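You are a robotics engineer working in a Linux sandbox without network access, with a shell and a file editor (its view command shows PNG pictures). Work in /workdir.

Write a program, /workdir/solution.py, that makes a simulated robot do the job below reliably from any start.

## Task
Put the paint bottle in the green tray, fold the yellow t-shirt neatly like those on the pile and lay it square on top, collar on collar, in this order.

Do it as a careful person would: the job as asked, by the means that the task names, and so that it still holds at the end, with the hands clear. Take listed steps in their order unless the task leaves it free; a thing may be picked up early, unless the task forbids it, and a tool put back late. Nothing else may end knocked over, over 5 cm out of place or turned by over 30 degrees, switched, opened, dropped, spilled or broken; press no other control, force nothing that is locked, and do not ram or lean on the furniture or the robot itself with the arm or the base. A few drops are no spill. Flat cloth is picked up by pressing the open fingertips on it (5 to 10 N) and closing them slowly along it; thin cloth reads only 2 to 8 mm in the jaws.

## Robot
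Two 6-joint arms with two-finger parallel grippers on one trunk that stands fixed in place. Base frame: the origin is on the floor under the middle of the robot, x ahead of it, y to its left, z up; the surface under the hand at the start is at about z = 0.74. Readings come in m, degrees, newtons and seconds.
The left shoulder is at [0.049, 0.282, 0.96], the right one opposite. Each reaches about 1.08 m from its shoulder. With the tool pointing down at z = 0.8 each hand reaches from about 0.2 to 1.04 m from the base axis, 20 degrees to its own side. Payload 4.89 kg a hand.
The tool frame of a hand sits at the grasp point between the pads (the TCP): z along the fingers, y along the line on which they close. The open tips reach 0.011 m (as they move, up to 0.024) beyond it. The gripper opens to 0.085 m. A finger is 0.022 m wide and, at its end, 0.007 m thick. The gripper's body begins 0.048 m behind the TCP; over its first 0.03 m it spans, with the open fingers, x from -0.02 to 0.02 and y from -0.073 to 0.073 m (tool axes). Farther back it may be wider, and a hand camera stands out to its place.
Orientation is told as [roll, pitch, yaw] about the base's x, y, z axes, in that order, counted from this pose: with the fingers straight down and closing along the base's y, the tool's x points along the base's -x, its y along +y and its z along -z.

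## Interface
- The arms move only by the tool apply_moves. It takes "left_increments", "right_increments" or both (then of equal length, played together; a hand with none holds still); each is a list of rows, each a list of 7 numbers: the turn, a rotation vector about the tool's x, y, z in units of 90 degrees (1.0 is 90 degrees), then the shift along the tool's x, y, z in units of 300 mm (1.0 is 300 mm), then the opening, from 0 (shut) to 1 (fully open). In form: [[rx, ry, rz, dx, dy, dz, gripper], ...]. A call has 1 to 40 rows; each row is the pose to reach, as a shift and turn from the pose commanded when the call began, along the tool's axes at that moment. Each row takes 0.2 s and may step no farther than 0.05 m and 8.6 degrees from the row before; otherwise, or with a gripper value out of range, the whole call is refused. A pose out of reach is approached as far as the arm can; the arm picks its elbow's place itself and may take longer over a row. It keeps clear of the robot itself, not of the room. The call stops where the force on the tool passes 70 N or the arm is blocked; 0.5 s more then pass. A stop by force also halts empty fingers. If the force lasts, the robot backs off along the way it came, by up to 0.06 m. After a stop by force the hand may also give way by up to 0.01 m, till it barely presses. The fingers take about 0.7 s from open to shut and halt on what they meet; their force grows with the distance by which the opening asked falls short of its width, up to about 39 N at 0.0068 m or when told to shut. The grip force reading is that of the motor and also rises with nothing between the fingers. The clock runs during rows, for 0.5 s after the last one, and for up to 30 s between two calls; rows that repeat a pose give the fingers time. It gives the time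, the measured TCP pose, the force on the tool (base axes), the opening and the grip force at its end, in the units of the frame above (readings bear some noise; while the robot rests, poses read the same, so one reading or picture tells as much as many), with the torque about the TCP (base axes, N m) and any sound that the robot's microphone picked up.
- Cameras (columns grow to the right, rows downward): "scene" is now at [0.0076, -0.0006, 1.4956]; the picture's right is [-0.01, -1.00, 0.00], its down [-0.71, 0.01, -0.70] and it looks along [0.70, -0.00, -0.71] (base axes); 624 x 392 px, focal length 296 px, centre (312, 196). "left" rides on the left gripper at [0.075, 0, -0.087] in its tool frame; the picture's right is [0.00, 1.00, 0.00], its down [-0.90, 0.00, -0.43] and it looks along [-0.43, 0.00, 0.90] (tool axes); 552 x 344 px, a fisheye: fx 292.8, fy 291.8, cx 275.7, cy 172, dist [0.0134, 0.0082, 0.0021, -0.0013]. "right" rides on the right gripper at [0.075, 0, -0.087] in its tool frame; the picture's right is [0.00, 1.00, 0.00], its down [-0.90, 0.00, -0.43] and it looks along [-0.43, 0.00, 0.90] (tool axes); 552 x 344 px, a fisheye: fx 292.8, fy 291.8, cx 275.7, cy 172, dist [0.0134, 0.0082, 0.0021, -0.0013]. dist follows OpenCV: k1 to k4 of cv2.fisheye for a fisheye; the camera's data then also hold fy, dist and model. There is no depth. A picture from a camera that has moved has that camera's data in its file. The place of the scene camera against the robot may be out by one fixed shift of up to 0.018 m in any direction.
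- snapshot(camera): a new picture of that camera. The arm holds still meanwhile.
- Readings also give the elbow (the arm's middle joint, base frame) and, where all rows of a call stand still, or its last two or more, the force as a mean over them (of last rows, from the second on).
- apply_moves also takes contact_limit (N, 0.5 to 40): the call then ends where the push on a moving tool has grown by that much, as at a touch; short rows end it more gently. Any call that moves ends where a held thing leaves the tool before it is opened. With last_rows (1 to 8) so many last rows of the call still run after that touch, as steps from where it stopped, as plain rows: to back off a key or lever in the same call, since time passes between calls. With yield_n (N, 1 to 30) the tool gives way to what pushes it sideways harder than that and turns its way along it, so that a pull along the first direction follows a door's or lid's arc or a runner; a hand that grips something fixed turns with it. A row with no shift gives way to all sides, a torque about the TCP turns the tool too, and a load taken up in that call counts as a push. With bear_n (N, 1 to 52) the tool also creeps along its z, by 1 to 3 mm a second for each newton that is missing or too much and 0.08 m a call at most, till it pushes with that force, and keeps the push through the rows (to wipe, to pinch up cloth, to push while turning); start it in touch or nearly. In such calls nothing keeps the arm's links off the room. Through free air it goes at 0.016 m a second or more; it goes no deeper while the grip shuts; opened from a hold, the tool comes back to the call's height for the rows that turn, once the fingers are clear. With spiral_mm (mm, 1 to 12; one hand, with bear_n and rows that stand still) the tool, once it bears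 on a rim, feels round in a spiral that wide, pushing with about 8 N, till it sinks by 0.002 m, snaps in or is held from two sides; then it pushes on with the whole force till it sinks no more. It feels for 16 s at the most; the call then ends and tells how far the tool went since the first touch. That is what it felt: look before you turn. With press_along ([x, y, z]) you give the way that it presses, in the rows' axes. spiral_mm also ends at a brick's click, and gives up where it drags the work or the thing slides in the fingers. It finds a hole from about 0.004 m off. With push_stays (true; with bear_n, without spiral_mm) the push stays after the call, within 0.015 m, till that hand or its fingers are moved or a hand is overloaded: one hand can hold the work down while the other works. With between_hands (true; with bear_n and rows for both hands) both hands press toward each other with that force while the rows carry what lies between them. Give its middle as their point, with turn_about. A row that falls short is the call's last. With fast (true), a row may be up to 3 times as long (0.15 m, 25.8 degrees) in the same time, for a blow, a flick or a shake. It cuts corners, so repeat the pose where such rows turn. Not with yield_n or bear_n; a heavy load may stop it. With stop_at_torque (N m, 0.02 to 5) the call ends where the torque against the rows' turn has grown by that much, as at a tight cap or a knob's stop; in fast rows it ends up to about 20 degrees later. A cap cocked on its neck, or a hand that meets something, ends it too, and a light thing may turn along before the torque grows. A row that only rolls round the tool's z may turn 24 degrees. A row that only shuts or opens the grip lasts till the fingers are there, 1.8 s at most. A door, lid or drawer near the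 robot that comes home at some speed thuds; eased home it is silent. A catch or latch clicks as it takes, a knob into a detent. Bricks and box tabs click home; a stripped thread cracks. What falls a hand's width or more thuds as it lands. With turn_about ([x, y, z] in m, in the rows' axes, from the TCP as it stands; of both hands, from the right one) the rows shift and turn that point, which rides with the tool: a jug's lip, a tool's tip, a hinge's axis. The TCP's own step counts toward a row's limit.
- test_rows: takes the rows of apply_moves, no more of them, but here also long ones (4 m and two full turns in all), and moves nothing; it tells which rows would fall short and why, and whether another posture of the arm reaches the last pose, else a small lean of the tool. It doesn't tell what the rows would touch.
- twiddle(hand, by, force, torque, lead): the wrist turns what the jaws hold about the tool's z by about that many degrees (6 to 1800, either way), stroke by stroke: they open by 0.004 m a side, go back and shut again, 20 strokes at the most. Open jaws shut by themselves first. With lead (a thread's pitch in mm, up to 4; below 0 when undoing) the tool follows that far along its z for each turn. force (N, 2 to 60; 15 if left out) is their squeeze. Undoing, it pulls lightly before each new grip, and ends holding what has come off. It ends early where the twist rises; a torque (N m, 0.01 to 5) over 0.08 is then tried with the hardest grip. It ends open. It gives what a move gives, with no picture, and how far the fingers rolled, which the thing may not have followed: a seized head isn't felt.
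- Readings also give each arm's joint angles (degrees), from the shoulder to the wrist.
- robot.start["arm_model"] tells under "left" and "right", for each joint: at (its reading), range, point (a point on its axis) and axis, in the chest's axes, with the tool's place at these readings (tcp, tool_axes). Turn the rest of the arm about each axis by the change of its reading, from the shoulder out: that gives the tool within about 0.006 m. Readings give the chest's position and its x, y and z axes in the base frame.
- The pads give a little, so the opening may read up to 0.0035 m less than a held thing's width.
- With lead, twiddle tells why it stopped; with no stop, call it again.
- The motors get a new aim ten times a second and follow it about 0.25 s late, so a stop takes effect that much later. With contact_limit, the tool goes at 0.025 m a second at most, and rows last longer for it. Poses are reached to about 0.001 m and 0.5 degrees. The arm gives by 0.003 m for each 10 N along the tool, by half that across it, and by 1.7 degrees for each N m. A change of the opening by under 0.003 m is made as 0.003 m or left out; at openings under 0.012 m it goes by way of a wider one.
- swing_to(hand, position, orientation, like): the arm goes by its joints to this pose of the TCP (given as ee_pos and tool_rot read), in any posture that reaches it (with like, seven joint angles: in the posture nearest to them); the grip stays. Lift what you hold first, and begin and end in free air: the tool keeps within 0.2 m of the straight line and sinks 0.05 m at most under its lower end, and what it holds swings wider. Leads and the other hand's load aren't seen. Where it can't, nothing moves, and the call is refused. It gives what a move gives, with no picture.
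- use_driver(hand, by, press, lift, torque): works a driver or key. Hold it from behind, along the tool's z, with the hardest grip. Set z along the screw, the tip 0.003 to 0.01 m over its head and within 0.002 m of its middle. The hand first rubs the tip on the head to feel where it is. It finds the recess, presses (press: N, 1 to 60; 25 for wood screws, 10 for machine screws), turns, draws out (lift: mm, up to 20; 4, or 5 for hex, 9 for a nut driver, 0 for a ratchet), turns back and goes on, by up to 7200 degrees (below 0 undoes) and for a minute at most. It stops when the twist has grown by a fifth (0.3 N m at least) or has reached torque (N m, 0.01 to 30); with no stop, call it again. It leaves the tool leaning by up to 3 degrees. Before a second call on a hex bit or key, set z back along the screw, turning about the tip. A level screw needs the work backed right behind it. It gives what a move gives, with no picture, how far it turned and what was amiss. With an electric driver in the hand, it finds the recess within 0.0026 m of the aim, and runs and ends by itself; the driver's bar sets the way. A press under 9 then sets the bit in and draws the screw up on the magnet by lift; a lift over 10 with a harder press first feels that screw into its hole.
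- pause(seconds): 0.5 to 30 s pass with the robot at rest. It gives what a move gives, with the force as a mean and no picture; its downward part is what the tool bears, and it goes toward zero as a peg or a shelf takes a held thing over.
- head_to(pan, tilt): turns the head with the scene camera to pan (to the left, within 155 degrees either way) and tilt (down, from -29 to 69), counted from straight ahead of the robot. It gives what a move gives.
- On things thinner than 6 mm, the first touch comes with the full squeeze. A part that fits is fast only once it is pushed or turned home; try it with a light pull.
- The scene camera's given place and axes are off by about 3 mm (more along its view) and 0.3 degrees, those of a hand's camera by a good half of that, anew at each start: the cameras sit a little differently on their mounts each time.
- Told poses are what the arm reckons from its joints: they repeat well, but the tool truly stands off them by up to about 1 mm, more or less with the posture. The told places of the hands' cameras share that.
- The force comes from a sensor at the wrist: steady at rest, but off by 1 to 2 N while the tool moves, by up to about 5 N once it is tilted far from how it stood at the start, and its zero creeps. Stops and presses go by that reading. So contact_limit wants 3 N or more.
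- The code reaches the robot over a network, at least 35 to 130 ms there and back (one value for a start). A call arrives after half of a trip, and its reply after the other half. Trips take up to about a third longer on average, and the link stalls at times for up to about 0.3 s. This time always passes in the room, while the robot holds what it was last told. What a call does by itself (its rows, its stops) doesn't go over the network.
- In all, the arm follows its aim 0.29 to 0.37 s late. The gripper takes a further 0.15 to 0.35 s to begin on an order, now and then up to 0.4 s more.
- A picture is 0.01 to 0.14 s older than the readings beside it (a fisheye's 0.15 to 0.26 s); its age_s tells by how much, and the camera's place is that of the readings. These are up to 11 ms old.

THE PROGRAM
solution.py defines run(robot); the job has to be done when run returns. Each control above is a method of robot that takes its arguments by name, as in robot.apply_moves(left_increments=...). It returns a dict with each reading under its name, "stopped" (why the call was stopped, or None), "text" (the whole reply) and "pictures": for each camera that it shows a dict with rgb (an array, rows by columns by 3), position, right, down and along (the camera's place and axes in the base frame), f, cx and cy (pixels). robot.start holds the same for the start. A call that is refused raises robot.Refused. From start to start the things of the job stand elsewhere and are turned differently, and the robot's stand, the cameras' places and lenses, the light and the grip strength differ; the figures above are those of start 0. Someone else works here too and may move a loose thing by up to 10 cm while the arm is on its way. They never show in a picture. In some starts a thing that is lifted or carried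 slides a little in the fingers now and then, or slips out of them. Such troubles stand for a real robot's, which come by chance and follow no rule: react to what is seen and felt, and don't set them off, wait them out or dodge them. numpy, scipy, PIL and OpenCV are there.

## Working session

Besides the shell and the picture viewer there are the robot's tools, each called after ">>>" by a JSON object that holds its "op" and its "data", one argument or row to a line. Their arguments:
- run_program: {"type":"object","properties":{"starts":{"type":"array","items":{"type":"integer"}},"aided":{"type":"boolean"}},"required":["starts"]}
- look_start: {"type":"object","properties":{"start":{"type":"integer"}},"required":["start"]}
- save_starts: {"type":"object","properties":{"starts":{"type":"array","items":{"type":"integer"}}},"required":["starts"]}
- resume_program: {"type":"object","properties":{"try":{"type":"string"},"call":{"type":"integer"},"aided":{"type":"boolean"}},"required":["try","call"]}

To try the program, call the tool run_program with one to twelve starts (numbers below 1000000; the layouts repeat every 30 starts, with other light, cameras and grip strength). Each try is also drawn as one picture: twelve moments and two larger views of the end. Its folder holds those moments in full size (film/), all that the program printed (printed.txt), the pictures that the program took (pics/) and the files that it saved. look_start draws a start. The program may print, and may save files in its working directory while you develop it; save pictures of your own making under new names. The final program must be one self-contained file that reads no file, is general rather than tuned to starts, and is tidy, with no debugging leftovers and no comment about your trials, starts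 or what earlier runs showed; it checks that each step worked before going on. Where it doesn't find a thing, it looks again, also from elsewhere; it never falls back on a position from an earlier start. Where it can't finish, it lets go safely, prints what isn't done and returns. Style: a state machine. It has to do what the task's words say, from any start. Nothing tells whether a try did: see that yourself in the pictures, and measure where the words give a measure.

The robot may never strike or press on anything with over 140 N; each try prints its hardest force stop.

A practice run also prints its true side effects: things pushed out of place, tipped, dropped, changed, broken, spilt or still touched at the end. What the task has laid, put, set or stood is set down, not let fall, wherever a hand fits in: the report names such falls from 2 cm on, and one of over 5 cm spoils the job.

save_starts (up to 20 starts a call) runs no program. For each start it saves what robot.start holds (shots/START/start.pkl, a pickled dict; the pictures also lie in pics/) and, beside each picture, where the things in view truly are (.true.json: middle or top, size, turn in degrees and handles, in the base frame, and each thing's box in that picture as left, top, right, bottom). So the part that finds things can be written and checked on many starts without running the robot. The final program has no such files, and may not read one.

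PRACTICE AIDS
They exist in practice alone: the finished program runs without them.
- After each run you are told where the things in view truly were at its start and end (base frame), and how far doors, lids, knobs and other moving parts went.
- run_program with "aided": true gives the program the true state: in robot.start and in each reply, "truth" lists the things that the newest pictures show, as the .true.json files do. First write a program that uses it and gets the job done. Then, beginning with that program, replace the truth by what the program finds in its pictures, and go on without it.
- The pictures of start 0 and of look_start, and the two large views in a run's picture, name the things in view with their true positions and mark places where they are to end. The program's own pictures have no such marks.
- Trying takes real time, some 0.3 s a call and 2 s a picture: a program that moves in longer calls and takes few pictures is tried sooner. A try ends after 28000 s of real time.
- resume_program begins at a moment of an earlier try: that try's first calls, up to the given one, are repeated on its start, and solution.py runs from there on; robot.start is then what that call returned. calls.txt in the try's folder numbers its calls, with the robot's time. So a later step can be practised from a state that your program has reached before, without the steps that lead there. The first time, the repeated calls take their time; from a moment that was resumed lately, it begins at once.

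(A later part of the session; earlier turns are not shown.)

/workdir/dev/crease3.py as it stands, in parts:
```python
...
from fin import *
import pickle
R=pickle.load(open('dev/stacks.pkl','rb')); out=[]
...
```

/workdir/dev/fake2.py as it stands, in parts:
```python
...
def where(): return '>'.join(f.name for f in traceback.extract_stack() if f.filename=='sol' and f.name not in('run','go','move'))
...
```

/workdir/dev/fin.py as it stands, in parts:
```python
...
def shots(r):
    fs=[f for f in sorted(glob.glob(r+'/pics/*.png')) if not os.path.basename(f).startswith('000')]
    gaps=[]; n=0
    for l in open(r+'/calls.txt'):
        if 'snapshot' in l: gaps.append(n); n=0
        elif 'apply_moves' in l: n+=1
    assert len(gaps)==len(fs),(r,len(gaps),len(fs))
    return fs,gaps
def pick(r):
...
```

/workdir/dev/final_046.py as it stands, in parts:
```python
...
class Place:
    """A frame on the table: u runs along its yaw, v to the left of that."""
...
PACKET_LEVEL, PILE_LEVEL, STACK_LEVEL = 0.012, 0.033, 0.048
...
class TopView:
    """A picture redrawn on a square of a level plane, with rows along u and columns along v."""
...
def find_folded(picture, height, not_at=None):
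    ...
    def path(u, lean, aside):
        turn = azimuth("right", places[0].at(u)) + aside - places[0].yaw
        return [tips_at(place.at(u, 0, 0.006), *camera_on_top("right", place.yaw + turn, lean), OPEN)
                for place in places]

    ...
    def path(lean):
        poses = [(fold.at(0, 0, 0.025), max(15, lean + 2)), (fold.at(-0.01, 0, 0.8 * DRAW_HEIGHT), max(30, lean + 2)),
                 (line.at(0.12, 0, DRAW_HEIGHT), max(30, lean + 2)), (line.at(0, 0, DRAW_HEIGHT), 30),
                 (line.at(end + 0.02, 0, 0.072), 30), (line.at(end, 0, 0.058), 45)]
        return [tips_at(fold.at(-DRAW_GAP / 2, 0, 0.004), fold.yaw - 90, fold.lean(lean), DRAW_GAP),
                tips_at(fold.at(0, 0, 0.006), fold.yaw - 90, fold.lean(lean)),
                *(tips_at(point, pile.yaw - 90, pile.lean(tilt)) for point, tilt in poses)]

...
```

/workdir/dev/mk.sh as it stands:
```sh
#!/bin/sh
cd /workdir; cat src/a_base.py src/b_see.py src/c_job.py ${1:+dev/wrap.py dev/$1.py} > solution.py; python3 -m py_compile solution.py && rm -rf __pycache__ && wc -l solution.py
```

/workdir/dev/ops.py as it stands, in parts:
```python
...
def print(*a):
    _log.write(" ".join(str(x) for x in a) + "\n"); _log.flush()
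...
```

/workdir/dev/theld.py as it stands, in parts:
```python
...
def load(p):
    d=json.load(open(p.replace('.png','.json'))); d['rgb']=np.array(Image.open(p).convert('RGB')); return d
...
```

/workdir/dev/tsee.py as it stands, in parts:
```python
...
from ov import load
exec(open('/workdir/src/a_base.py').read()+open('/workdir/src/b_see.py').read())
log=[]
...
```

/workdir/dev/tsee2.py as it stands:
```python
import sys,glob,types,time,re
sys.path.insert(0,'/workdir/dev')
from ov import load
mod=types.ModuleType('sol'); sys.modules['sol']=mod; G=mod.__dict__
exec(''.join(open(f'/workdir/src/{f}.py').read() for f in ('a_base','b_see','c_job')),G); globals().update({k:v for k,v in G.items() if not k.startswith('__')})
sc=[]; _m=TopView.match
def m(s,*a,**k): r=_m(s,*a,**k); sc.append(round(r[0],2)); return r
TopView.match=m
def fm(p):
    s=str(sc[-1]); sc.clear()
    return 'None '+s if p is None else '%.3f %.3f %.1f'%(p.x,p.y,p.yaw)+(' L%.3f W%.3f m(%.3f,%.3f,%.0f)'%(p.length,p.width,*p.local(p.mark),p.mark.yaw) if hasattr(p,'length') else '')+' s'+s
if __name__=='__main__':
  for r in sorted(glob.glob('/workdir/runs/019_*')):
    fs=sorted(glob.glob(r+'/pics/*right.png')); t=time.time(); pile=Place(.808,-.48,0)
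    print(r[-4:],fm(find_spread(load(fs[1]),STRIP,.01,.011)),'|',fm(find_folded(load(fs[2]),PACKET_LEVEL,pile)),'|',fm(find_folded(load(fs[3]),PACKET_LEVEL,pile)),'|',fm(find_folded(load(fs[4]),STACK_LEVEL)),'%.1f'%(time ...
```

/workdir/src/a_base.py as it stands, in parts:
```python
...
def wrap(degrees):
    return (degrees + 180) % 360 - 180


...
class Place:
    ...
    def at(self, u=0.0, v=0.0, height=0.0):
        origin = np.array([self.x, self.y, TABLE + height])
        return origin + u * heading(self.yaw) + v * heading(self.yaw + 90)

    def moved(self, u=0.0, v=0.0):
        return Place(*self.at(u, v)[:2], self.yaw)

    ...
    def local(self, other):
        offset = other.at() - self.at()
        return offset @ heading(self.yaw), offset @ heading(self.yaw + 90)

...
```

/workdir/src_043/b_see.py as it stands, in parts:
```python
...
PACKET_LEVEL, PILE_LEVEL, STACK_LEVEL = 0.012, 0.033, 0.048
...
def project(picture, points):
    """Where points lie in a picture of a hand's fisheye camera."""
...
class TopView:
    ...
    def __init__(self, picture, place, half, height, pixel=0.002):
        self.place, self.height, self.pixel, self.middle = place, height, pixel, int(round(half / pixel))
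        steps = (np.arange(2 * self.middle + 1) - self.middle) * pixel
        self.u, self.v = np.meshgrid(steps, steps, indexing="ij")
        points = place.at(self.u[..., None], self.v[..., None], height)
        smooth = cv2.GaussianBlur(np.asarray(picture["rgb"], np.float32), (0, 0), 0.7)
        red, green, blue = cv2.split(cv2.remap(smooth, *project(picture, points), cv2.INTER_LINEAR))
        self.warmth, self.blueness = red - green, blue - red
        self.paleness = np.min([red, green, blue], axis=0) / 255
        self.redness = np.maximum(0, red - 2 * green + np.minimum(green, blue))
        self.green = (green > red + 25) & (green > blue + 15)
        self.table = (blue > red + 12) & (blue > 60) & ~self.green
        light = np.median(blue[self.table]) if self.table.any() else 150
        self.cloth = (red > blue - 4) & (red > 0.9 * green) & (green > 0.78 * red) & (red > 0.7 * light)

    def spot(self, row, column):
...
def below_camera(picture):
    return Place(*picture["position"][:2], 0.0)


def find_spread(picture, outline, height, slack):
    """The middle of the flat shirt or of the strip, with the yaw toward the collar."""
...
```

>>> {"op": "run_program", "data": {
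  "starts": [3330,3331,3332,3333,3335,3336,3346,3350,3353,3354,3357,3359]
}}

```text
start 3330: the program ran to its end; ended at 320 s after 115 calls; force stops 0; side effects: none; picture: runs/046_start3330/film.png
truly, at the start (base frame, m): paint bottle middle [0.759, -0.299, 0.79], turned -88.0 degrees; green tray inside top [0.759, 0.193, 0.744], turned -81.0 degrees; yellow t-shirt middle [0.799, -0.075, 0.742], its own corners (two of the hem, then the upper outer ends) [[0.616, 0.06, 0.742], [0.616, -0.21, 0.745], [0.886, -0.285, 0.743], [0.887, 0.134, 0.743]], the middle of its top edge [0.96, -0.075, 0.742], 100% lying open; green tray middle [0.759, 0.193, 0.75], turned -81.0 degrees; folded yellow t-shirt middle [0.785, -0.473, 0.77], turned -68.0 degrees; folded yellow t-shirt middle [0.78, -0.466, 0.75], turned -71.0 degrees
truly, at the end (base frame, m): paint bottle middle [0.758, 0.193, 0.794], turned -54.0 degrees; green tray inside top [0.759, 0.193, 0.744], turned -81.0 degrees; yellow t-shirt middle [0.77, -0.474, 0.791], its own corners (two of the hem, then the upper outer ends) [[0.836, -0.407, 0.79], [0.859, -0.477, 0.79], [0.773, -0.416, 0.794], [0.813, -0.475, 0.788]], the middle of its top edge [0.851, -0.447, 0.788], 28% lying open; folded yellow t-shirt middle [0.786, -0.473, 0.77], turned -68.0 degrees; folded yellow t-shirt middle [0.782, -0.466, 0.75], turned -71.0 degrees; paint pot strip middle [0.76, 0.65, 0.748], turned -12.0 degrees
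Done.

start 3331: the program ran to its end; ended at 283 s after 110 calls; force stops 0; side effects: none; picture: runs/046_start3331/film.png
truly, at the start (base frame, m): paint bottle middle [0.717, -0.269, 0.79], turned -60.0 degrees; green tray inside top [0.71, 0.182, 0.744], turned -100.0 degrees; yellow t-shirt middle [0.799, -0.075, 0.742], its own corners (two of the hem, then the upper outer ends) [[0.616, 0.06, 0.742], [0.616, -0.21, 0.745], [0.886, -0.285, 0.743], [0.887, 0.134, 0.743]], the middle of its top edge [0.96, -0.075, 0.742], 100% lying open; green tray middle [0.71, 0.182, 0.75], turned -100.0 degrees; folded yellow t-shirt middle [0.722, -0.497, 0.77], turned -94.0 degrees; folded yellow t-shirt middle [0.719, -0.498, 0.75], turned -97.0 degrees
truly, at the end (base frame, m): paint bottle middle [0.709, 0.182, 0.794], turned -28.0 degrees; green tray inside top [0.71, 0.182, 0.744], turned -100.0 degrees; yellow t-shirt middle [0.707, -0.495, 0.792], its own corners (two of the hem, then the upper outer ends) [[0.787, -0.477, 0.789], [0.773, -0.525, 0.79], [0.755, -0.46, 0.794], [0.744, -0.533, 0.789]], the middle of its top edge [0.792, -0.506, 0.782], 27% lying open; folded yellow t-shirt middle [0.722, -0.497, 0.77], turned -94.0 degrees; folded yellow t-shirt middle [0.719, -0.498, 0.75], turned -97.0 degrees; paint pot strip middle [0.76, 0.65, 0.748], turned -12.0 degrees; green tray middle [0.71, 0.182, 0.75], turned -100.0 degrees
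Done.

start 3332: the program ran to its end; ended at 401 s after 159 calls; force stops 0; side effects: none; picture: runs/046_start3332/film.png
truly, at the start (base frame, m): paint bottle middle [0.867, -0.292, 0.79], turned -91.0 degrees; green tray inside top [0.799, 0.205, 0.744], turned -95.0 degrees; yellow t-shirt middle [0.849, -0.075, 0.742], its own corners (two of the hem, then the upper outer ends) [[0.666, 0.06, 0.742], [0.667, -0.209, 0.745], [0.936, -0.284, 0.743], [0.936, 0.134, 0.743]], the middle of its top edge [1.01, -0.075, 0.742], 100% lying open; green tray middle [0.799, 0.205, 0.75], turned -95.0 degrees
truly, at the end (base frame, m): paint bottle middle [0.801, 0.208, 0.794], turned -58.0 degrees; green tray inside top [0.799, 0.205, 0.744], turned -95.0 degrees; yellow t-shirt middle [0.773, -0.483, 0.792], its own corners (two of the hem, then the upper outer ends) [[0.851, -0.467, 0.788], [0.848, -0.514, 0.787], [0.813, -0.431, 0.796], [0.823, -0.498, 0.792]], the middle of its top edge [0.857, -0.478, 0.785], 25% lying open; folded yellow t-shirt middle [0.779, -0.481, 0.77], turned -88.0 degrees; folded yellow t-shirt middle [0.776, -0.478, 0.75], turned -90.0 degrees; paint pot strip middle [0.81, 0.65, 0.748], turned -12.0 degrees
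Done.

start 3333: the program ran to its end; ended at 282 s after 105 calls; force stops 0; side effects: none; picture: runs/046_start3333/film.png
truly, at the start (base frame, m): paint bottle middle [0.737, -0.242, 0.79], turned -66.0 degrees; green tray inside top [0.759, 0.196, 0.744], turned -87.0 degrees; yellow t-shirt middle [0.849, -0.025, 0.742], its own corners (two of the hem, then the upper outer ends) [[0.667, 0.109, 0.742], [0.666, -0.16, 0.745], [0.936, -0.235, 0.743], [0.937, 0.184, 0.743]], the middle of its top edge [1.01, -0.025, 0.742], 100% lying open; green tray middle [0.759, 0.196, 0.75], turned -87.0 degrees; folded yellow t-shirt middle [0.824, -0.451, 0.77], turned -93.0 degrees; folded yellow t-shirt middle [0.82, -0.451, 0.75], turned -96.0 degrees
truly, at the end (base frame, m): paint bottle middle [0.762, 0.196, 0.794], turned -37.0 degrees; green tray inside top [0.759, 0.196, 0.744], turned -87.0 degrees; yellow t-shirt middle [0.813, -0.446, 0.791], its own corners (two of the hem, then the upper outer ends) [[0.889, -0.434, 0.79], [0.889, -0.48, 0.789], [0.852, -0.394, 0.796], [0.855, -0.494, 0.791]], the middle of its top edge [0.904, -0.446, 0.784], 27% lying open; folded yellow t-shirt middle [0.823, -0.451, 0.77], turned -93.0 degrees; folded yellow t-shirt middle [0.82, -0.451, 0.75], turned -96.0 degrees; paint pot strip middle [0.81, 0.7, 0.748], turned -12.0 degrees; green tray middle [0.759, 0.196, 0.75], turned -87.0 degrees
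Done.

start 3335: the program ran to its end; ended at 285 s after 107 calls; force stops 0; side effects: none; picture: runs/046_start3335/film.png
truly, at the start (base frame, m): paint bottle middle [0.809, -0.27, 0.79], turned -75.0 degrees; green tray inside top [0.81, 0.201, 0.744], turned -117.0 degrees; yellow t-shirt middle [0.899, -0.075, 0.742], its own corners (two of the hem, then the upper outer ends) [[0.716, 0.059, 0.742], [0.716, -0.21, 0.745], [0.986, -0.285, 0.743], [0.987, 0.134, 0.743]], the middle of its top edge [1.06, -0.075, 0.742], 100% lying open; green tray middle [0.81, 0.201, 0.75], turned -117.0 degrees; folded yellow t-shirt middle [0.822, -0.492, 0.77], turned -89.0 degrees; folded yellow t-shirt middle [0.818, -0.489, 0.75], turned -91.0 degrees
truly, at the end (base frame, m): paint bottle middle [0.809, 0.203, 0.794], turned -45.0 degrees; green tray inside top [0.81, 0.201, 0.744], turned -117.0 degrees; yellow t-shirt middle [0.808, -0.492, 0.792], its own corners (two of the hem, then the upper outer ends) [[0.889, -0.463, 0.79], [0.883, -0.508, 0.79], [0.843, -0.447, 0.795], [0.835, -0.548, 0.786]], the middle of its top edge [0.898, -0.494, 0.786], 28% lying open; folded yellow t-shirt middle [0.822, -0.492, 0.77], turned -89.0 degrees; folded yellow t-shirt middle [0.818, -0.489, 0.75], turned -91.0 degrees; paint pot strip middle [0.86, 0.65, 0.748], turned -12.0 degrees
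Done.

start 3336: the program ran to its end; ended at 334 s after 129 calls; force stops 0; side effects: none; picture: runs/046_start3336/film.png
truly, at the start (base frame, m): paint bottle middle [0.686, -0.191, 0.79], turned -74.0 degrees; green tray inside top [0.751, 0.177, 0.744], turned -91.0 degrees; yellow t-shirt middle [0.849, -0.025, 0.742], its own corners (two of the hem, then the upper outer ends) [[0.667, 0.109, 0.742], [0.666, -0.16, 0.745], [0.936, -0.235, 0.743], [0.937, 0.184, 0.743]], the middle of its top edge [1.01, -0.025, 0.742], 100% lying open; green tray middle [0.751, 0.177, 0.75], turned -91.0 degrees; folded yellow t-shirt middle [0.815, -0.416, 0.77], turned -100.0 degrees; folded yellow t-shirt middle [0.812, -0.42, 0.75], turned -102.0 degrees
truly, at the end (base frame, m): paint bottle middle [0.749, 0.18, 0.794], turned -50.0 degrees; green tray inside top [0.751, 0.177, 0.744], turned -91.0 degrees; yellow t-shirt middle [0.799, -0.411, 0.792], its own corners (two of the hem, then the upper outer ends) [[0.882, -0.391, 0.788], [0.864, -0.449, 0.791], [0.848, -0.375, 0.795], [0.821, -0.448, 0.789]], the middle of its top edge [0.886, -0.433, 0.782], 27% lying open; folded yellow t-shirt middle [0.815, -0.415, 0.77], turned -100.0 degrees; folded yellow t-shirt middle [0.812, -0.42, 0.75], turned -102.0 degrees; paint pot strip middle [0.81, 0.7, 0.748], turned -12.0 degrees
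Done.

start 3346: the program ran to its end; ended at 366 s after 139 calls; force stops 0; side effects: none; picture: runs/046_start3346/film.png
truly, at the start (base frame, m): paint bottle middle [0.693, -0.184, 0.79], turned -54.0 degrees; green tray inside top [0.878, 0.316, 0.744], turned -89.0 degrees; yellow t-shirt middle [0.849, 0.025, 0.742], its own corners (two of the hem, then the upper outer ends) [[0.667, 0.159, 0.742], [0.666, -0.11, 0.745], [0.936, -0.185, 0.743], [0.937, 0.234, 0.743]], the middle of its top edge [1.01, 0.025, 0.742], 100% lying open; folded yellow t-shirt middle [0.865, -0.351, 0.77], turned -82.0 degrees; folded yellow t-shirt middle [0.863, -0.344, 0.75], turned -85.0 degrees
truly, at the end (base frame, m): paint bottle middle [0.883, 0.319, 0.794], turned -21.0 degrees; green tray inside top [0.878, 0.316, 0.744], turned -89.0 degrees; yellow t-shirt middle [0.85, -0.352, 0.791], its own corners (two of the hem, then the upper outer ends) [[0.928, -0.298, 0.786], [0.934, -0.373, 0.789], [0.881, -0.304, 0.795], [0.888, -0.401, 0.789]], the middle of its top edge [0.939, -0.346, 0.787], 28% lying open; folded yellow t-shirt middle [0.866, -0.356, 0.77], turned -85.0 degrees; folded yellow t-shirt middle [0.864, -0.349, 0.75], turned -87.0 degrees; long wall middle [0.683, -0.83, 0.762], turned 90.0 degrees; paint pot strip middle [0.81, 0.75, 0.748], turned -12.0 degrees; long wall middle [0.735, -0.83, 0.762], turned -90.0 degrees
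Trying again: stopped in row 2 (left hand): the held thing left the tool; the commanded pose is now the measured one
Done.

start 3350: the program ran to its end; ended at 275 s after 107 calls; force stops 0; side effects: none; picture: runs/046_start3350/film.png
truly, at the start (base frame, m): paint bottle middle [0.845, -0.292, 0.79], turned -99.0 degrees; green tray inside top [0.798, 0.201, 0.744], turned -66.0 degrees; yellow t-shirt middle [0.849, -0.075, 0.742], its own corners (two of the hem, then the upper outer ends) [[0.666, 0.059, 0.742], [0.666, -0.21, 0.745], [0.936, -0.285, 0.743], [0.937, 0.134, 0.743]], the middle of its top edge [1.01, -0.075, 0.742], 100% lying open; folded yellow t-shirt middle [0.824, -0.49, 0.77], turned -112.0 degrees; folded yellow t-shirt middle [0.822, -0.49, 0.75], turned -115.0 degrees; green tray middle [0.798, 0.201, 0.75], turned -66.0 degrees
truly, at the end (base frame, m): paint bottle middle [0.8, 0.202, 0.794], turned -69.0 degrees; green tray inside top [0.798, 0.201, 0.744], turned -66.0 degrees; yellow t-shirt middle [0.813, -0.485, 0.792], its own corners (two of the hem, then the upper outer ends) [[0.903, -0.486, 0.786], [0.864, -0.552, 0.789], [0.86, -0.46, 0.794], [0.837, -0.529, 0.788]], the middle of its top edge [0.895, -0.518, 0.783], 28% lying open; folded yellow t-shirt middle [0.824, -0.49, 0.77], turned -112.0 degrees; folded yellow t-shirt middle [0.822, -0.49, 0.75], turned -115.0 degrees; paint pot strip middle [0.81, 0.65, 0.748], turned -12.0 degrees
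Done.

start 3353: the program ran to its end; ended at 334 s after 130 calls; force stops 0; side effects: none; picture: runs/046_start3353/film.png
truly, at the start (base frame, m): paint bottle middle [0.678, -0.244, 0.79], turned -80.0 degrees; green tray inside top [0.749, 0.186, 0.744], turned -59.0 degrees; yellow t-shirt middle [0.849, -0.075, 0.742], its own corners (two of the hem, then the upper outer ends) [[0.666, 0.059, 0.742], [0.666, -0.21, 0.745], [0.936, -0.285, 0.743], [0.937, 0.134, 0.743]], the middle of its top edge [1.01, -0.075, 0.742], 100% lying open; green tray middle [0.749, 0.186, 0.75], turned -59.0 degrees; folded yellow t-shirt middle [0.862, -0.437, 0.77], turned -105.0 degrees; folded yellow t-shirt middle [0.859, -0.441, 0.75], turned -108.0 degrees
truly, at the end (base frame, m): paint bottle middle [0.752, 0.187, 0.794], turned -52.0 degrees; green tray inside top [0.749, 0.186, 0.744], turned -59.0 degrees; yellow t-shirt middle [0.854, -0.434, 0.792], its own corners (two of the hem, then the upper outer ends) [[0.939, -0.436, 0.788], [0.923, -0.484, 0.79], [0.9, -0.388, 0.796], [0.871, -0.495, 0.79]], the middle of its top edge [0.943, -0.448, 0.788], 27% lying open; paint pot strip middle [0.81, 0.65, 0.748], turned -12.0 degrees; folded yellow t-shirt middle [0.862, -0.437, 0.77], turned -105.0 degrees; folded yellow t-shirt middle [0.859, -0.441, 0.75], turned -108.0 degrees
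Done.

start 3354: the program ran to its end; ended at 401 s after 147 calls; force stops 0; side effects: none; picture: runs/046_start3354/film.png
truly, at the start (base frame, m): paint bottle middle [0.673, -0.325, 0.79], turned -59.0 degrees; green tray inside top [0.766, 0.169, 0.744], turned -64.0 degrees; yellow t-shirt middle [0.799, -0.125, 0.742], its own corners (two of the hem, then the upper outer ends) [[0.616, 0.01, 0.742], [0.617, -0.259, 0.745], [0.886, -0.334, 0.743], [0.886, 0.084, 0.743]], the middle of its top edge [0.96, -0.125, 0.742], 100% lying open; green tray middle [0.766, 0.169, 0.75], turned -64.0 degrees
truly, at the end (base frame, m): paint bottle middle [0.765, 0.172, 0.794], turned -24.0 degrees; green tray inside top [0.766, 0.169, 0.744], turned -64.0 degrees; yellow t-shirt middle [0.803, -0.51, 0.792], its own corners (two of the hem, then the upper outer ends) [[0.886, -0.473, 0.789], [0.88, -0.538, 0.791], [0.837, -0.47, 0.794], [0.845, -0.525, 0.795]], the middle of its top edge [0.888, -0.515, 0.786], 27% lying open; paint pot strip middle [0.76, 0.6, 0.748], turned -12.0 degrees; folded yellow t-shirt middle [0.809, -0.519, 0.77], turned -95.0 degrees; folded yellow t-shirt middle [0.806, -0.52, 0.75], turned -98.0 degrees
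Done.

start 3357: the program ran to its end; ended at 291 s after 114 calls; force stops 0; side effects: none; picture: runs/046_start3357/film.png
truly, at the start (base frame, m): paint bottle middle [0.785, -0.308, 0.79], turned -72.0 degrees; green tray inside top [0.744, 0.088, 0.744], turned -75.0 degrees; yellow t-shirt middle [0.849, -0.125, 0.742], its own corners (two of the hem, then the upper outer ends) [[0.666, 0.01, 0.742], [0.667, -0.259, 0.745], [0.936, -0.334, 0.743], [0.936, 0.084, 0.743]], the middle of its top edge [1.01, -0.125, 0.742], 100% lying open; green tray middle [0.744, 0.088, 0.75], turned -75.0 degrees
truly, at the end (base frame, m): paint bottle middle [0.745, 0.09, 0.794], turned -43.0 degrees; green tray inside top [0.744, 0.088, 0.744], turned -75.0 degrees; yellow t-shirt middle [0.883, -0.482, 0.791], its own corners (two of the hem, then the upper outer ends) [[0.968, -0.459, 0.789], [0.962, -0.521, 0.79], [0.92, -0.44, 0.796], [0.908, -0.539, 0.79]], the middle of its top edge [0.969, -0.485, 0.787], 27% lying open; paint pot strip middle [0.81, 0.6, 0.748], turned -12.0 degrees; folded yellow t-shirt middle [0.904, -0.489, 0.77], turned -95.0 degrees; folded yellow t-shirt middle [0.9, -0.49, 0.75], turned -97.0 degrees
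Done.

start 3359: the program ran to its end; ended at 309 s after 122 calls; force stops 0; side effects: none; picture: runs/046_start3359/film.png
truly, at the start (base frame, m): paint bottle middle [0.76, -0.303, 0.79], turned -108.0 degrees; green tray inside top [0.76, 0.129, 0.744], turned -87.0 degrees; yellow t-shirt middle [0.848, -0.125, 0.742], its own corners (two of the hem, then the upper outer ends) [[0.666, 0.009, 0.742], [0.666, -0.26, 0.745], [0.936, -0.335, 0.743], [0.936, 0.084, 0.743]], the middle of its top edge [1.009, -0.125, 0.742], 100% lying open; folded yellow t-shirt middle [0.802, -0.526, 0.77], turned -126.0 degrees; green tray middle [0.76, 0.129, 0.75], turned -87.0 degrees; folded yellow t-shirt middle [0.8, -0.518, 0.75], turned -128.0 degrees
truly, at the end (base frame, m): paint bottle middle [0.76, 0.131, 0.794], turned -74.0 degrees; green tray inside top [0.76, 0.129, 0.744], turned -87.0 degrees; yellow t-shirt middle [0.799, -0.522, 0.792], its own corners (two of the hem, then the upper outer ends) [[0.895, -0.529, 0.79], [0.838, -0.588, 0.79], [0.857, -0.512, 0.794], [0.823, -0.566, 0.79]], the middle of its top edge [0.865, -0.574, 0.782], 28% lying open; folded yellow t-shirt middle [0.802, -0.524, 0.77], turned -125.0 degrees; folded yellow t-shirt middle [0.8, -0.516, 0.75], turned -128.0 degrees; paint pot strip middle [0.81, 0.6, 0.748], turned -12.0 degrees
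Done.
```

```bash
cd /workdir; python3 dev/fin.py 046 st0 st
```

```text
3330 L0 pk0(174,159) berth(225,5,3)(177,156) strokes 2 | st0 (184,161) mk(-37,1,5) over[fold,collar,R,L](11,-4,-6,2) | st (181,161) mk(-32,2,2) over[fold,collar,R,L](6,-1,-6,2)
3331 L1 pk0(179,164) berth(223,5,1)(186,163) strokes 1 | st0 (190,172) mk(-32,3,-1) over[fold,collar,R,L](14,-1,6,2) | st (188,173) mk(-32,3,-1) over[fold,collar,R,L](13,-1,6,4)
3332 L2 pk0(173,152) berth(241,-4,-2)(190,156) strokes 5 | st0 (192,173) mk(-27,-5,-10) over[fold,collar,R,L](7,10,18,-4) | st (186,162) mk(-26,0,0) over[fold,collar,R,L](3,6,2,-4)
3333 L3 pk0(183,156) berth(222,3,2)(183,153) strokes 1 | st0 (191,163) mk(-31,3,4) over[fold,collar,R,L](11,5,-6,8) | st (189,163) mk(-31,4,4) over[fold,collar,R,L](9,6,-6,8)
3335 L5 pk0(179,158) berth(223,4,0)(185,150) strokes 1 | st0 (193,163) mk(-27,1,-1) over[fold,collar,R,L](9,5,0,0) | st (188,164) mk(-27,0,0) over[fold,collar,R,L](8,4,0,0)
3336 L6 pk0(181,159) berth(222,5,2)(184,153) strokes 4 | st0 (194,169) mk(-31,-6,-6) over[fold,collar,R,L](21,-1,14,-4) | st (189,155) mk(-26,-1,0) over[fold,collar,R,L](13,-1,-4,-4)
3346 L16 pk0(180,163) berth(210,2,0)(179,157) strokes 3 | st0 (187,165) mk(-27,5,6) over[fold,collar,R,L](12,6,-8,10) | st (185,167) mk(-28,1,1) over[fold,collar,R,L](8,1,2,2)
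3350 L20 pk0(180,157) berth(221,4,2)(183,155) strokes 1 | st0 (191,165) mk(-30,5,-3) over[fold,collar,R,L](11,3,0,2) | st (192,165) mk(-29,5,-2) over[fold,collar,R,L](10,3,0,2)
3353 L23 pk0(177,153) berth(220,0,-1)(182,150) strokes 4 | st0 (191,161) mk(-26,5,11) over[fold,collar,R,L](5,12,-6,6) | st (188,157) mk(-26,3,5) over[fold,collar,R,L](3,9,-6,2)
3354 L24 pk0(178,161) berth(225,4,2)(181,158) strokes 6 | st0 (188,170) mk(-26,10,10) over[fold,collar,R,L](10,9,-6,12) | st (185,168) mk(-27,4,6) over[fold,collar,R,L](6,7,-4,8)
3357 L27 pk0(177,162) berth(204,3,-2)(179,155) strokes 2 | st0 (191,162) mk(-30,4,5) over[fold,collar,R,L](9,3,-6,6) | st (188,163) mk(-29,4,3) over[fold,collar,R,L](8,3,-6,6)
3359 L29 pk0(180,161) berth(231,-3,3)(230,220) strokes 2 | st0 (194,173) mk(-20,-2,0) over[fold,collar,R,L](5,12,8,2) | st (191,170) mk(-23,1,2) over[fold,collar,R,L](6,7,4,4)
```

View /workdir/pics/o.png

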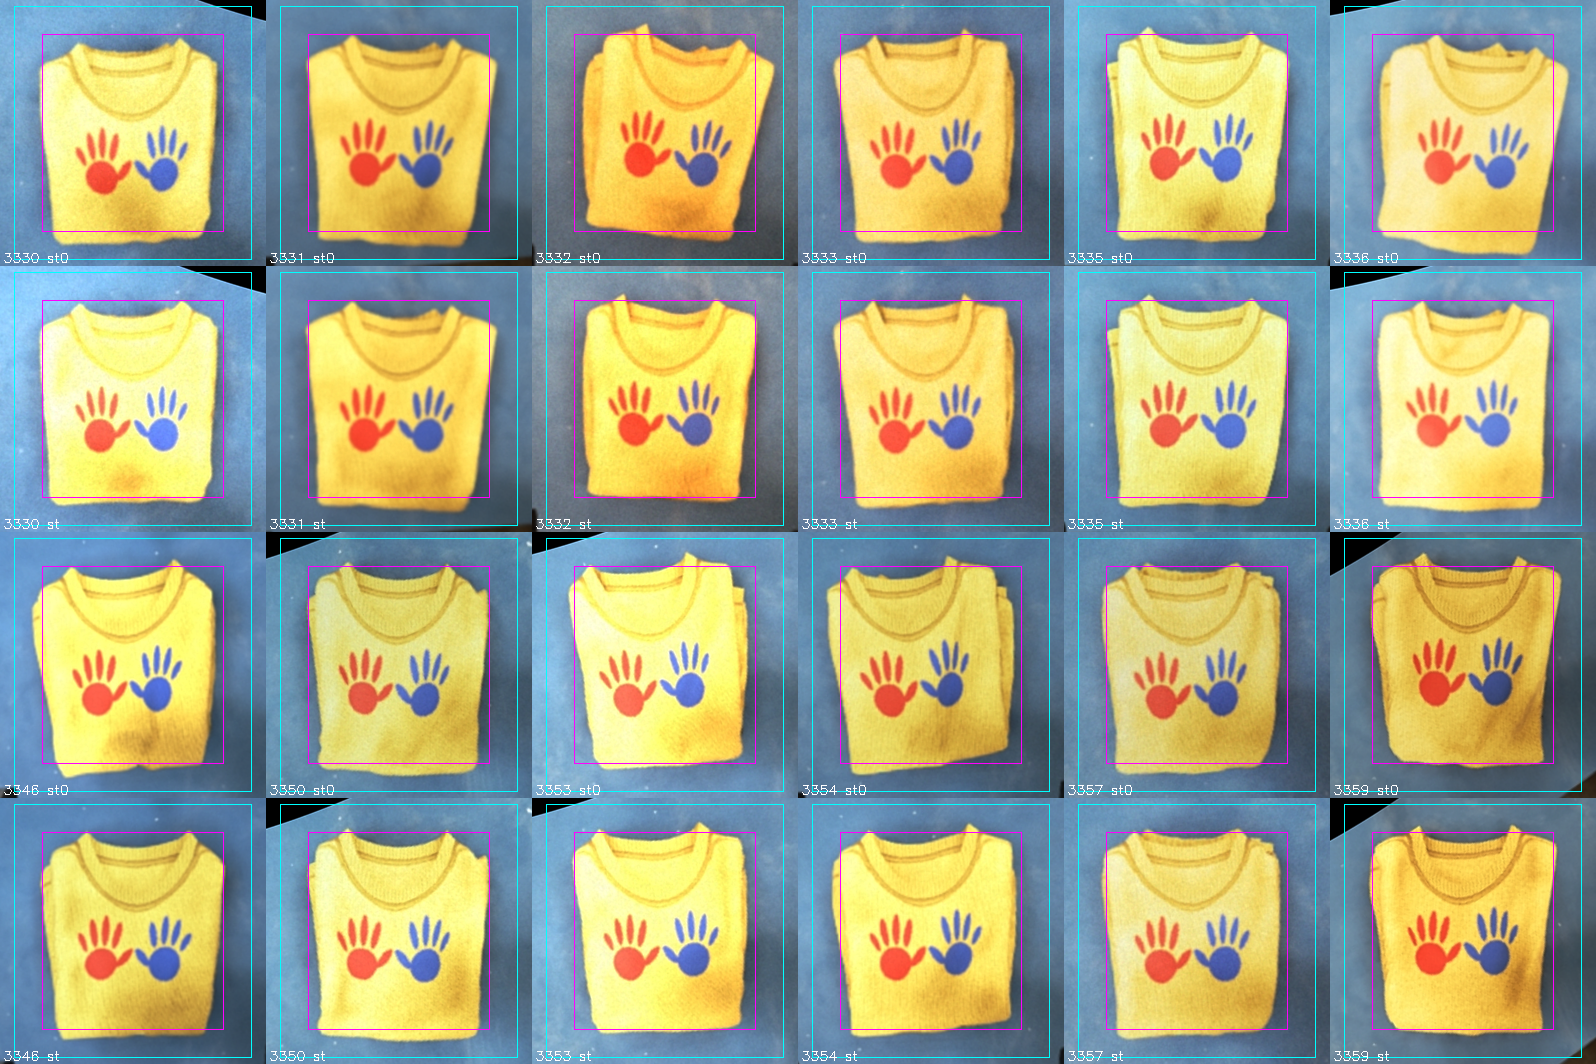

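```bash
cd /workdir; python3 - <<'E'
import sys,glob; sys.path.insert(0,'/workdir/dev')
from fin import *
r='/workdir/runs/046_start3359'; P=pick(r); pic=load(P['pk']); print(P['pk'])
pile=find_folded(load(P['pile']),PILE_LEVEL); pk=find_folded(pic,PACKET_LEVEL,Place(.802,-.526,0)); print(pk.x,pk.y,pk.yaw,pk.length,pk.width)
v=TopView(pic,pk,.14,PACKET_LEVEL,.001); m=np.dstack([v.cloth*255,v.cloth*255,v.table*255]).astype(np.uint8)[::-1,::-1]
m=cv2.resize(m,(344,344)); Image.fromarray(np.hstack([pic['rgb'],m])).save('pics/o.png')
for n in (3332,3354): print(n,shots(f'/workdir/runs/046_start{n}')[1])
E
```

```text
/workdir/runs/046_start3359/pics/113_right.png
0.9840541922024755 -0.6627597604603025 -33.77030945062171 0.23 0.22000000000000003
3332 [1, 1, 1, 1, 1, 7, 4, 1, 1, 9, 9, 1, 1, 6, 6, 1, 1, 1, 6, 1, 1, 7, 6, 6, 6, 6, 6, 1, 1]
3354 [1, 1, 1, 1, 7, 4, 1, 1, 9, 9, 1, 1, 6, 6, 1, 1, 7, 6, 6, 6, 6, 6, 6, 1, 1]
```

View /workdir/pics/o.png

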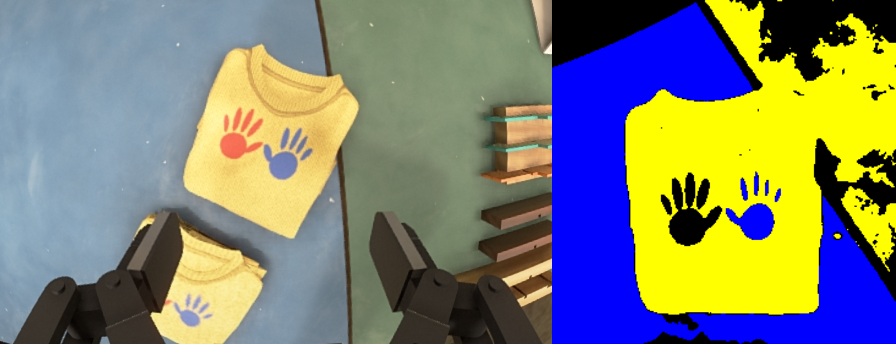

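```bash
cd /workdir; cat > dev/col.py <<'E'
import sys,glob; sys.path.insert(0,'/workdir/dev')
from fin import *
import pickle
def rgb(pic,p,U,V,lev):
    sm=cv2.GaussianBlur(np.asarray(pic['rgb'],np.float32),(0,0),.7)
    return cv2.remap(sm,*project(pic,p.at(U[...,None],V[...,None],lev)),cv2.INTER_LINEAR)
def one(r):
    try: P=pick(r)
    except Exception: return []
    out=[]; L=int(r.split('start')[-1])%30
    for k in ('pk','st'):
        pic=load(P[k]); lev=PACKET_LEVEL if k=='pk' else STACK_LEVEL; f_=find_folded(pic,lev)
        if f_ is None: continue
        v=TopView(pic,f_.mark.moved(.027),.14,lev,.002); im=rgb(pic,v.place,v.u,v.v,lev); light=np.median(im[...,2][v.table])
        inner=(np.abs(v.u)<.075)&(np.abs(v.v)<.066)&cv2.erode(v.cloth.astype(np.uint8),np.ones((7,7))).astype(bool)
        w=TopView(pic,below_camera(pic),.4,0,.004); im2=rgb(pic,w.place,w.u,w.v,0); Y=w.place.y+w.v; X=w.place.x+w.u
        seam=YC[L]-.6
        g=(Y<seam-.01)&(Y>seam-.07)&(X>f_.x)&(X<f_.x+.15)&(im2.min(axis=2)>20)&(np.hypot(X-f_.x,Y-f_.y)>.135)
        out.append((r.split('start')[-1],k,light,im[inner][::3],im2[g]))
    return out
YC={}
for r in glob.glob('/workdir/shots/*/pics/*scene.true.json'):
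    n=int(r.split('/')[3])
    if n<30:
        t=json.load(open(r)); t=t if isinstance(t,list) else t['things']; YC[n]=[x for x in t if x['name']=='yellow t-shirt'][0]['centre'][1]
if __name__=='__main__':
    from multiprocessing import Pool
    runs=sum((glob.glob(f'/workdir/runs/{k}_*') for k in '027,030,031,038,040,041,043,046'.split(',')),[])
    with Pool(4) as p: R=sum(p.map(one,runs),[])
    pickle.dump(R,open('/tmp/col.pkl','wb')); print(len(R),sum(len(x[4])>50 for x in R))
E
sed -i 's/^import pickle/import pickle,json/' dev/col.py; python3 dev/col.py; python3 - <<'E'
import pickle,numpy as np
R=pickle.load(open('/tmp/col.pkl','rb'))
F={'r/g':lambda p,l:p[:,0]/p[:,1],'r/light':lambda p,l:p[:,0]/l,'r/b':lambda p,l:p[:,0]/np.maximum(p[:,2],1),'(2r-b)/light':lambda p,l:(2*p[:,0]-p[:,2])/l}
for n,f in F.items():
    c=np.array([np.percentile(f(x[3],x[2]),1) for x in R]); g=np.array([np.percentile(f(x[4],x[2]),75) for x in R if len(x[4])>50])
    print(n,'cloth low',np.sort(c)[:6].round(2),np.median(c).round(2),'| green high',np.sort(g)[-8:].round(2),np.median(g).round(2))
print(sorted([(round(float(np.percentile(x[3][:,0]/x[3][:,1],1)),2),x[0],x[1],int(x[2]),np.median(x[3],axis=0).round().tolist()) for x in R])[:5])
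print(sorted([(round(float(np.percentile(x[4][:,0]/x[4][:,1],75)),2),x[0],x[1],int(x[2]),np.median(x[4],axis=0).round().tolist()) for x in R if len(x[4])>50])[-5:])
E
```

```text
192 192
r/g cloth low [0.96 0.97 0.97 0.97 0.98 0.98] 1.0 | green high [0.91 0.91 0.92 0.92 0.92 0.93 0.95 0.97] 0.85
r/light cloth low [0.98 1.02 1.02 1.03 1.04 1.04] 1.19 | green high [0.84 0.84 0.85 0.85 0.86 0.87 0.87 0.9 ] 0.76
r/b cloth low [1.   1.03 1.04 1.04 1.04 1.05] 1.36 | green high [1.16 1.16 1.17 1.17 1.26 1.26 1.26 1.28] 1.07
(2r-b)/light cloth low [1.05 1.08 1.1  1.13 1.13 1.15] 1.7 | green high [0.95 0.96 0.96 0.98 0.98 1.04 1.05 1.08] 0.8
[(0.96, '3096', 'st', 203, [223.0, 228.0, 171.0]), (0.97, '3006', 'pk', 187, [220.0, 216.0, 143.0]), (0.97, '3096', 'pk', 221, [249.0, 252.0, 179.0]), (0.97, '3229', 'st', 222, [250.0, 253.0, 201.0]), (0.98, '3004', 'pk', 221, [248.0, 249.0, 181.0])]
[(0.92, '3017', 'pk', 167, [134.0, 147.0, 117.0]), (0.92, '3250', 'pk', 172, [133.0, 145.0, 115.0]), (0.93, '3016', 'pk', 166, [131.0, 142.0, 105.0]), (0.95, '3332', 'st', 185, [164.0, 174.0, 131.0]), (0.97, '3332', 'pk', 167, [140.0, 147.0, 111.0])]
```

```bash
cd /workdir; head -12 dev/tsee2.py | cut -c1-200; cp src/b_see.py /tmp/b_old.py; python3 - <<'E'
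p='src/b_see.py'; s=open(p).read()
old='''        self.cloth = (red > blue - 4) & (red > 0.9 * green) & (green > 0.78 * red) & (red > 0.7 * light)
'''
new='''        # Cloth in the shade is warm in colour; what is both greenish and dull is not cloth.
        bright = red > light * np.where(red > green, 0.7, 0.92)
        self.cloth = bright & (red > blue - 4) & (red > 0.9 * green) & (green > 0.78 * red)
'''
assert old in s; open(p,'w').write(s.replace(old,new))
E
cat > dev/cmpmask.py <<'E'
import sys,glob,types; sys.path.insert(0,'/workdir/dev')
from fin import pick,load,shots,np
def mod(name,b):
    m=types.ModuleType(name); sys.modules[name]=m; exec(open('/workdir/src/a_base.py').read()+open(b).read(),m.__dict__); return m
O,N=mod('O','/tmp/b_old.py'),mod('N','/workdir/src/b_see.py')
def one(r):
    try: P=pick(r)
    except Exception: return []
    fs=shots(r)[0]; P['flat']=fs[fs.index(P['strip'])-1]; out=[]
    for k in ('flat','strip','pk0','pk','pile','st0','st'):
        pic=load(P[k]); res=[]
        for M in (O,N):
            if k=='flat': res.append(M.find_spread(pic,M.SHIRT,.004,.008))
            elif k=='strip': res.append(M.find_spread(pic,M.STRIP,.01,.011))
            else: res.append(M.find_folded(pic,dict(pk0=.012,pk=.012,pile=.033).get(k,.048)))
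        a,b=res; n=r.split('start')[-1]
        if a is None or b is None: out.append((n,k,a is None,b is None)); continue
        out.append((n,k,np.array([*np.multiply(a.local(b),1e3),O.wrap(b.yaw-a.yaw),*[(getattr(b,q,0)-getattr(a,q,0))*1e3 for q in ('length','width')]])))
    return out
if __name__=='__main__':
    from multiprocessing import Pool
    runs=sum((glob.glob(f'/workdir/runs/{k}_*') for k in '027,030,031,038,040,041,043,046'.split(',')),[])
    with Pool(4) as p: R=sum(p.map(one,runs),[])
    print('none:',[x for x in R if len(x)==4])
    for k in ('flat','strip','pk0','pk','pile','st0','st'):
        D=np.array([x[2] for x in R if x[1]==k and len(x)==3]); print(k,len(D),'median',np.median(D,0).round(1),'p95',np.percentile(abs(D),95,axis=0).round(1))
    print([(x[0],x[1],x[2].round().tolist()) for x in R if len(x)==3 and abs(x[2]).max()>4])
E
time python3 dev/cmpmask.py
```

```text
import sys,glob,types,time,re
sys.path.insert(0,'/workdir/dev')
from ov import load
mod=types.ModuleType('sol'); sys.modules['sol']=mod; G=mod.__dict__
exec(''.join(open(f'/workdir/src/{f}.py').read() for f in ('a_base','b_see','c_job')),G); globals().update({k:v for k,v in G.items() if not k.startswith('__')})
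sc=[]; _m=TopView.match
def m(s,*a,**k): r=_m(s,*a,**k); sc.append(round(r[0],2)); return r
TopView.match=m
def fm(p):
    s=str(sc[-1]); sc.clear()
    return 'None '+s if p is None else '%.3f %.3f %.1f'%(p.x,p.y,p.yaw)+(' L%.3f W%.3f m(%.3f,%.3f,%.0f)'%(p.length,p.width,*p.local(p.mark),p.mark.yaw) if hasattr(p,'length') else '')+' s'+s
if __name__=='__main__':
none: [('3235', 'flat', True, True)]
flat 95 median [0. 0. 0. 0. 0.] p95 [2.  2.  0.1 0.  0. ]
strip 96 median [0. 0. 0. 0. 0.] p95 [2.  2.  0.1 0.  0. ]
pk0 96 median [-0. -0.  0.  0. -1.] p95 [0.5 1.  0.1 1.  2. ]
pk 96 median [-0.  0.  0. -2. -1.] p95 [0.5 1.  0.2 2.  2. ]
pile 96 median [-0.   0.  -0.1 -1.  -1. ] p95 [0.5 1.  0.2 2.  2. ]
st0 96 median [ 0. -0.  0. -1. -1.] p95 [0.5 1.  0.2 2.  2. ]
st 96 median [ 0.   0.   0.1 -1.  -1. ] p95 [0.5 1.  0.2 2.  2. ]
[('3016', 'pk0', [0.0, 1.0, 0.0, 0.0, -4.0]), ('3359', 'pk', [-21.0, 0.0, 0.0, -41.0, -61.0])]
real	4m42.160s
user	8m57.890s
sys	0m17.002s
```

```bash
cd /workdir; sh dev/mk.sh; awk 'length>120' solution.py; python3 dev/fake2.py 5 | cut -c1-150; cp solution.py dev/final_047.py
```

```text
982 solution.py
5 t=343 calls=97 B r45 | shift -0.035 lean 24 | (0.195, 0.21) | slide() 32 | slide() 34 | draw 22 | Done.
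```

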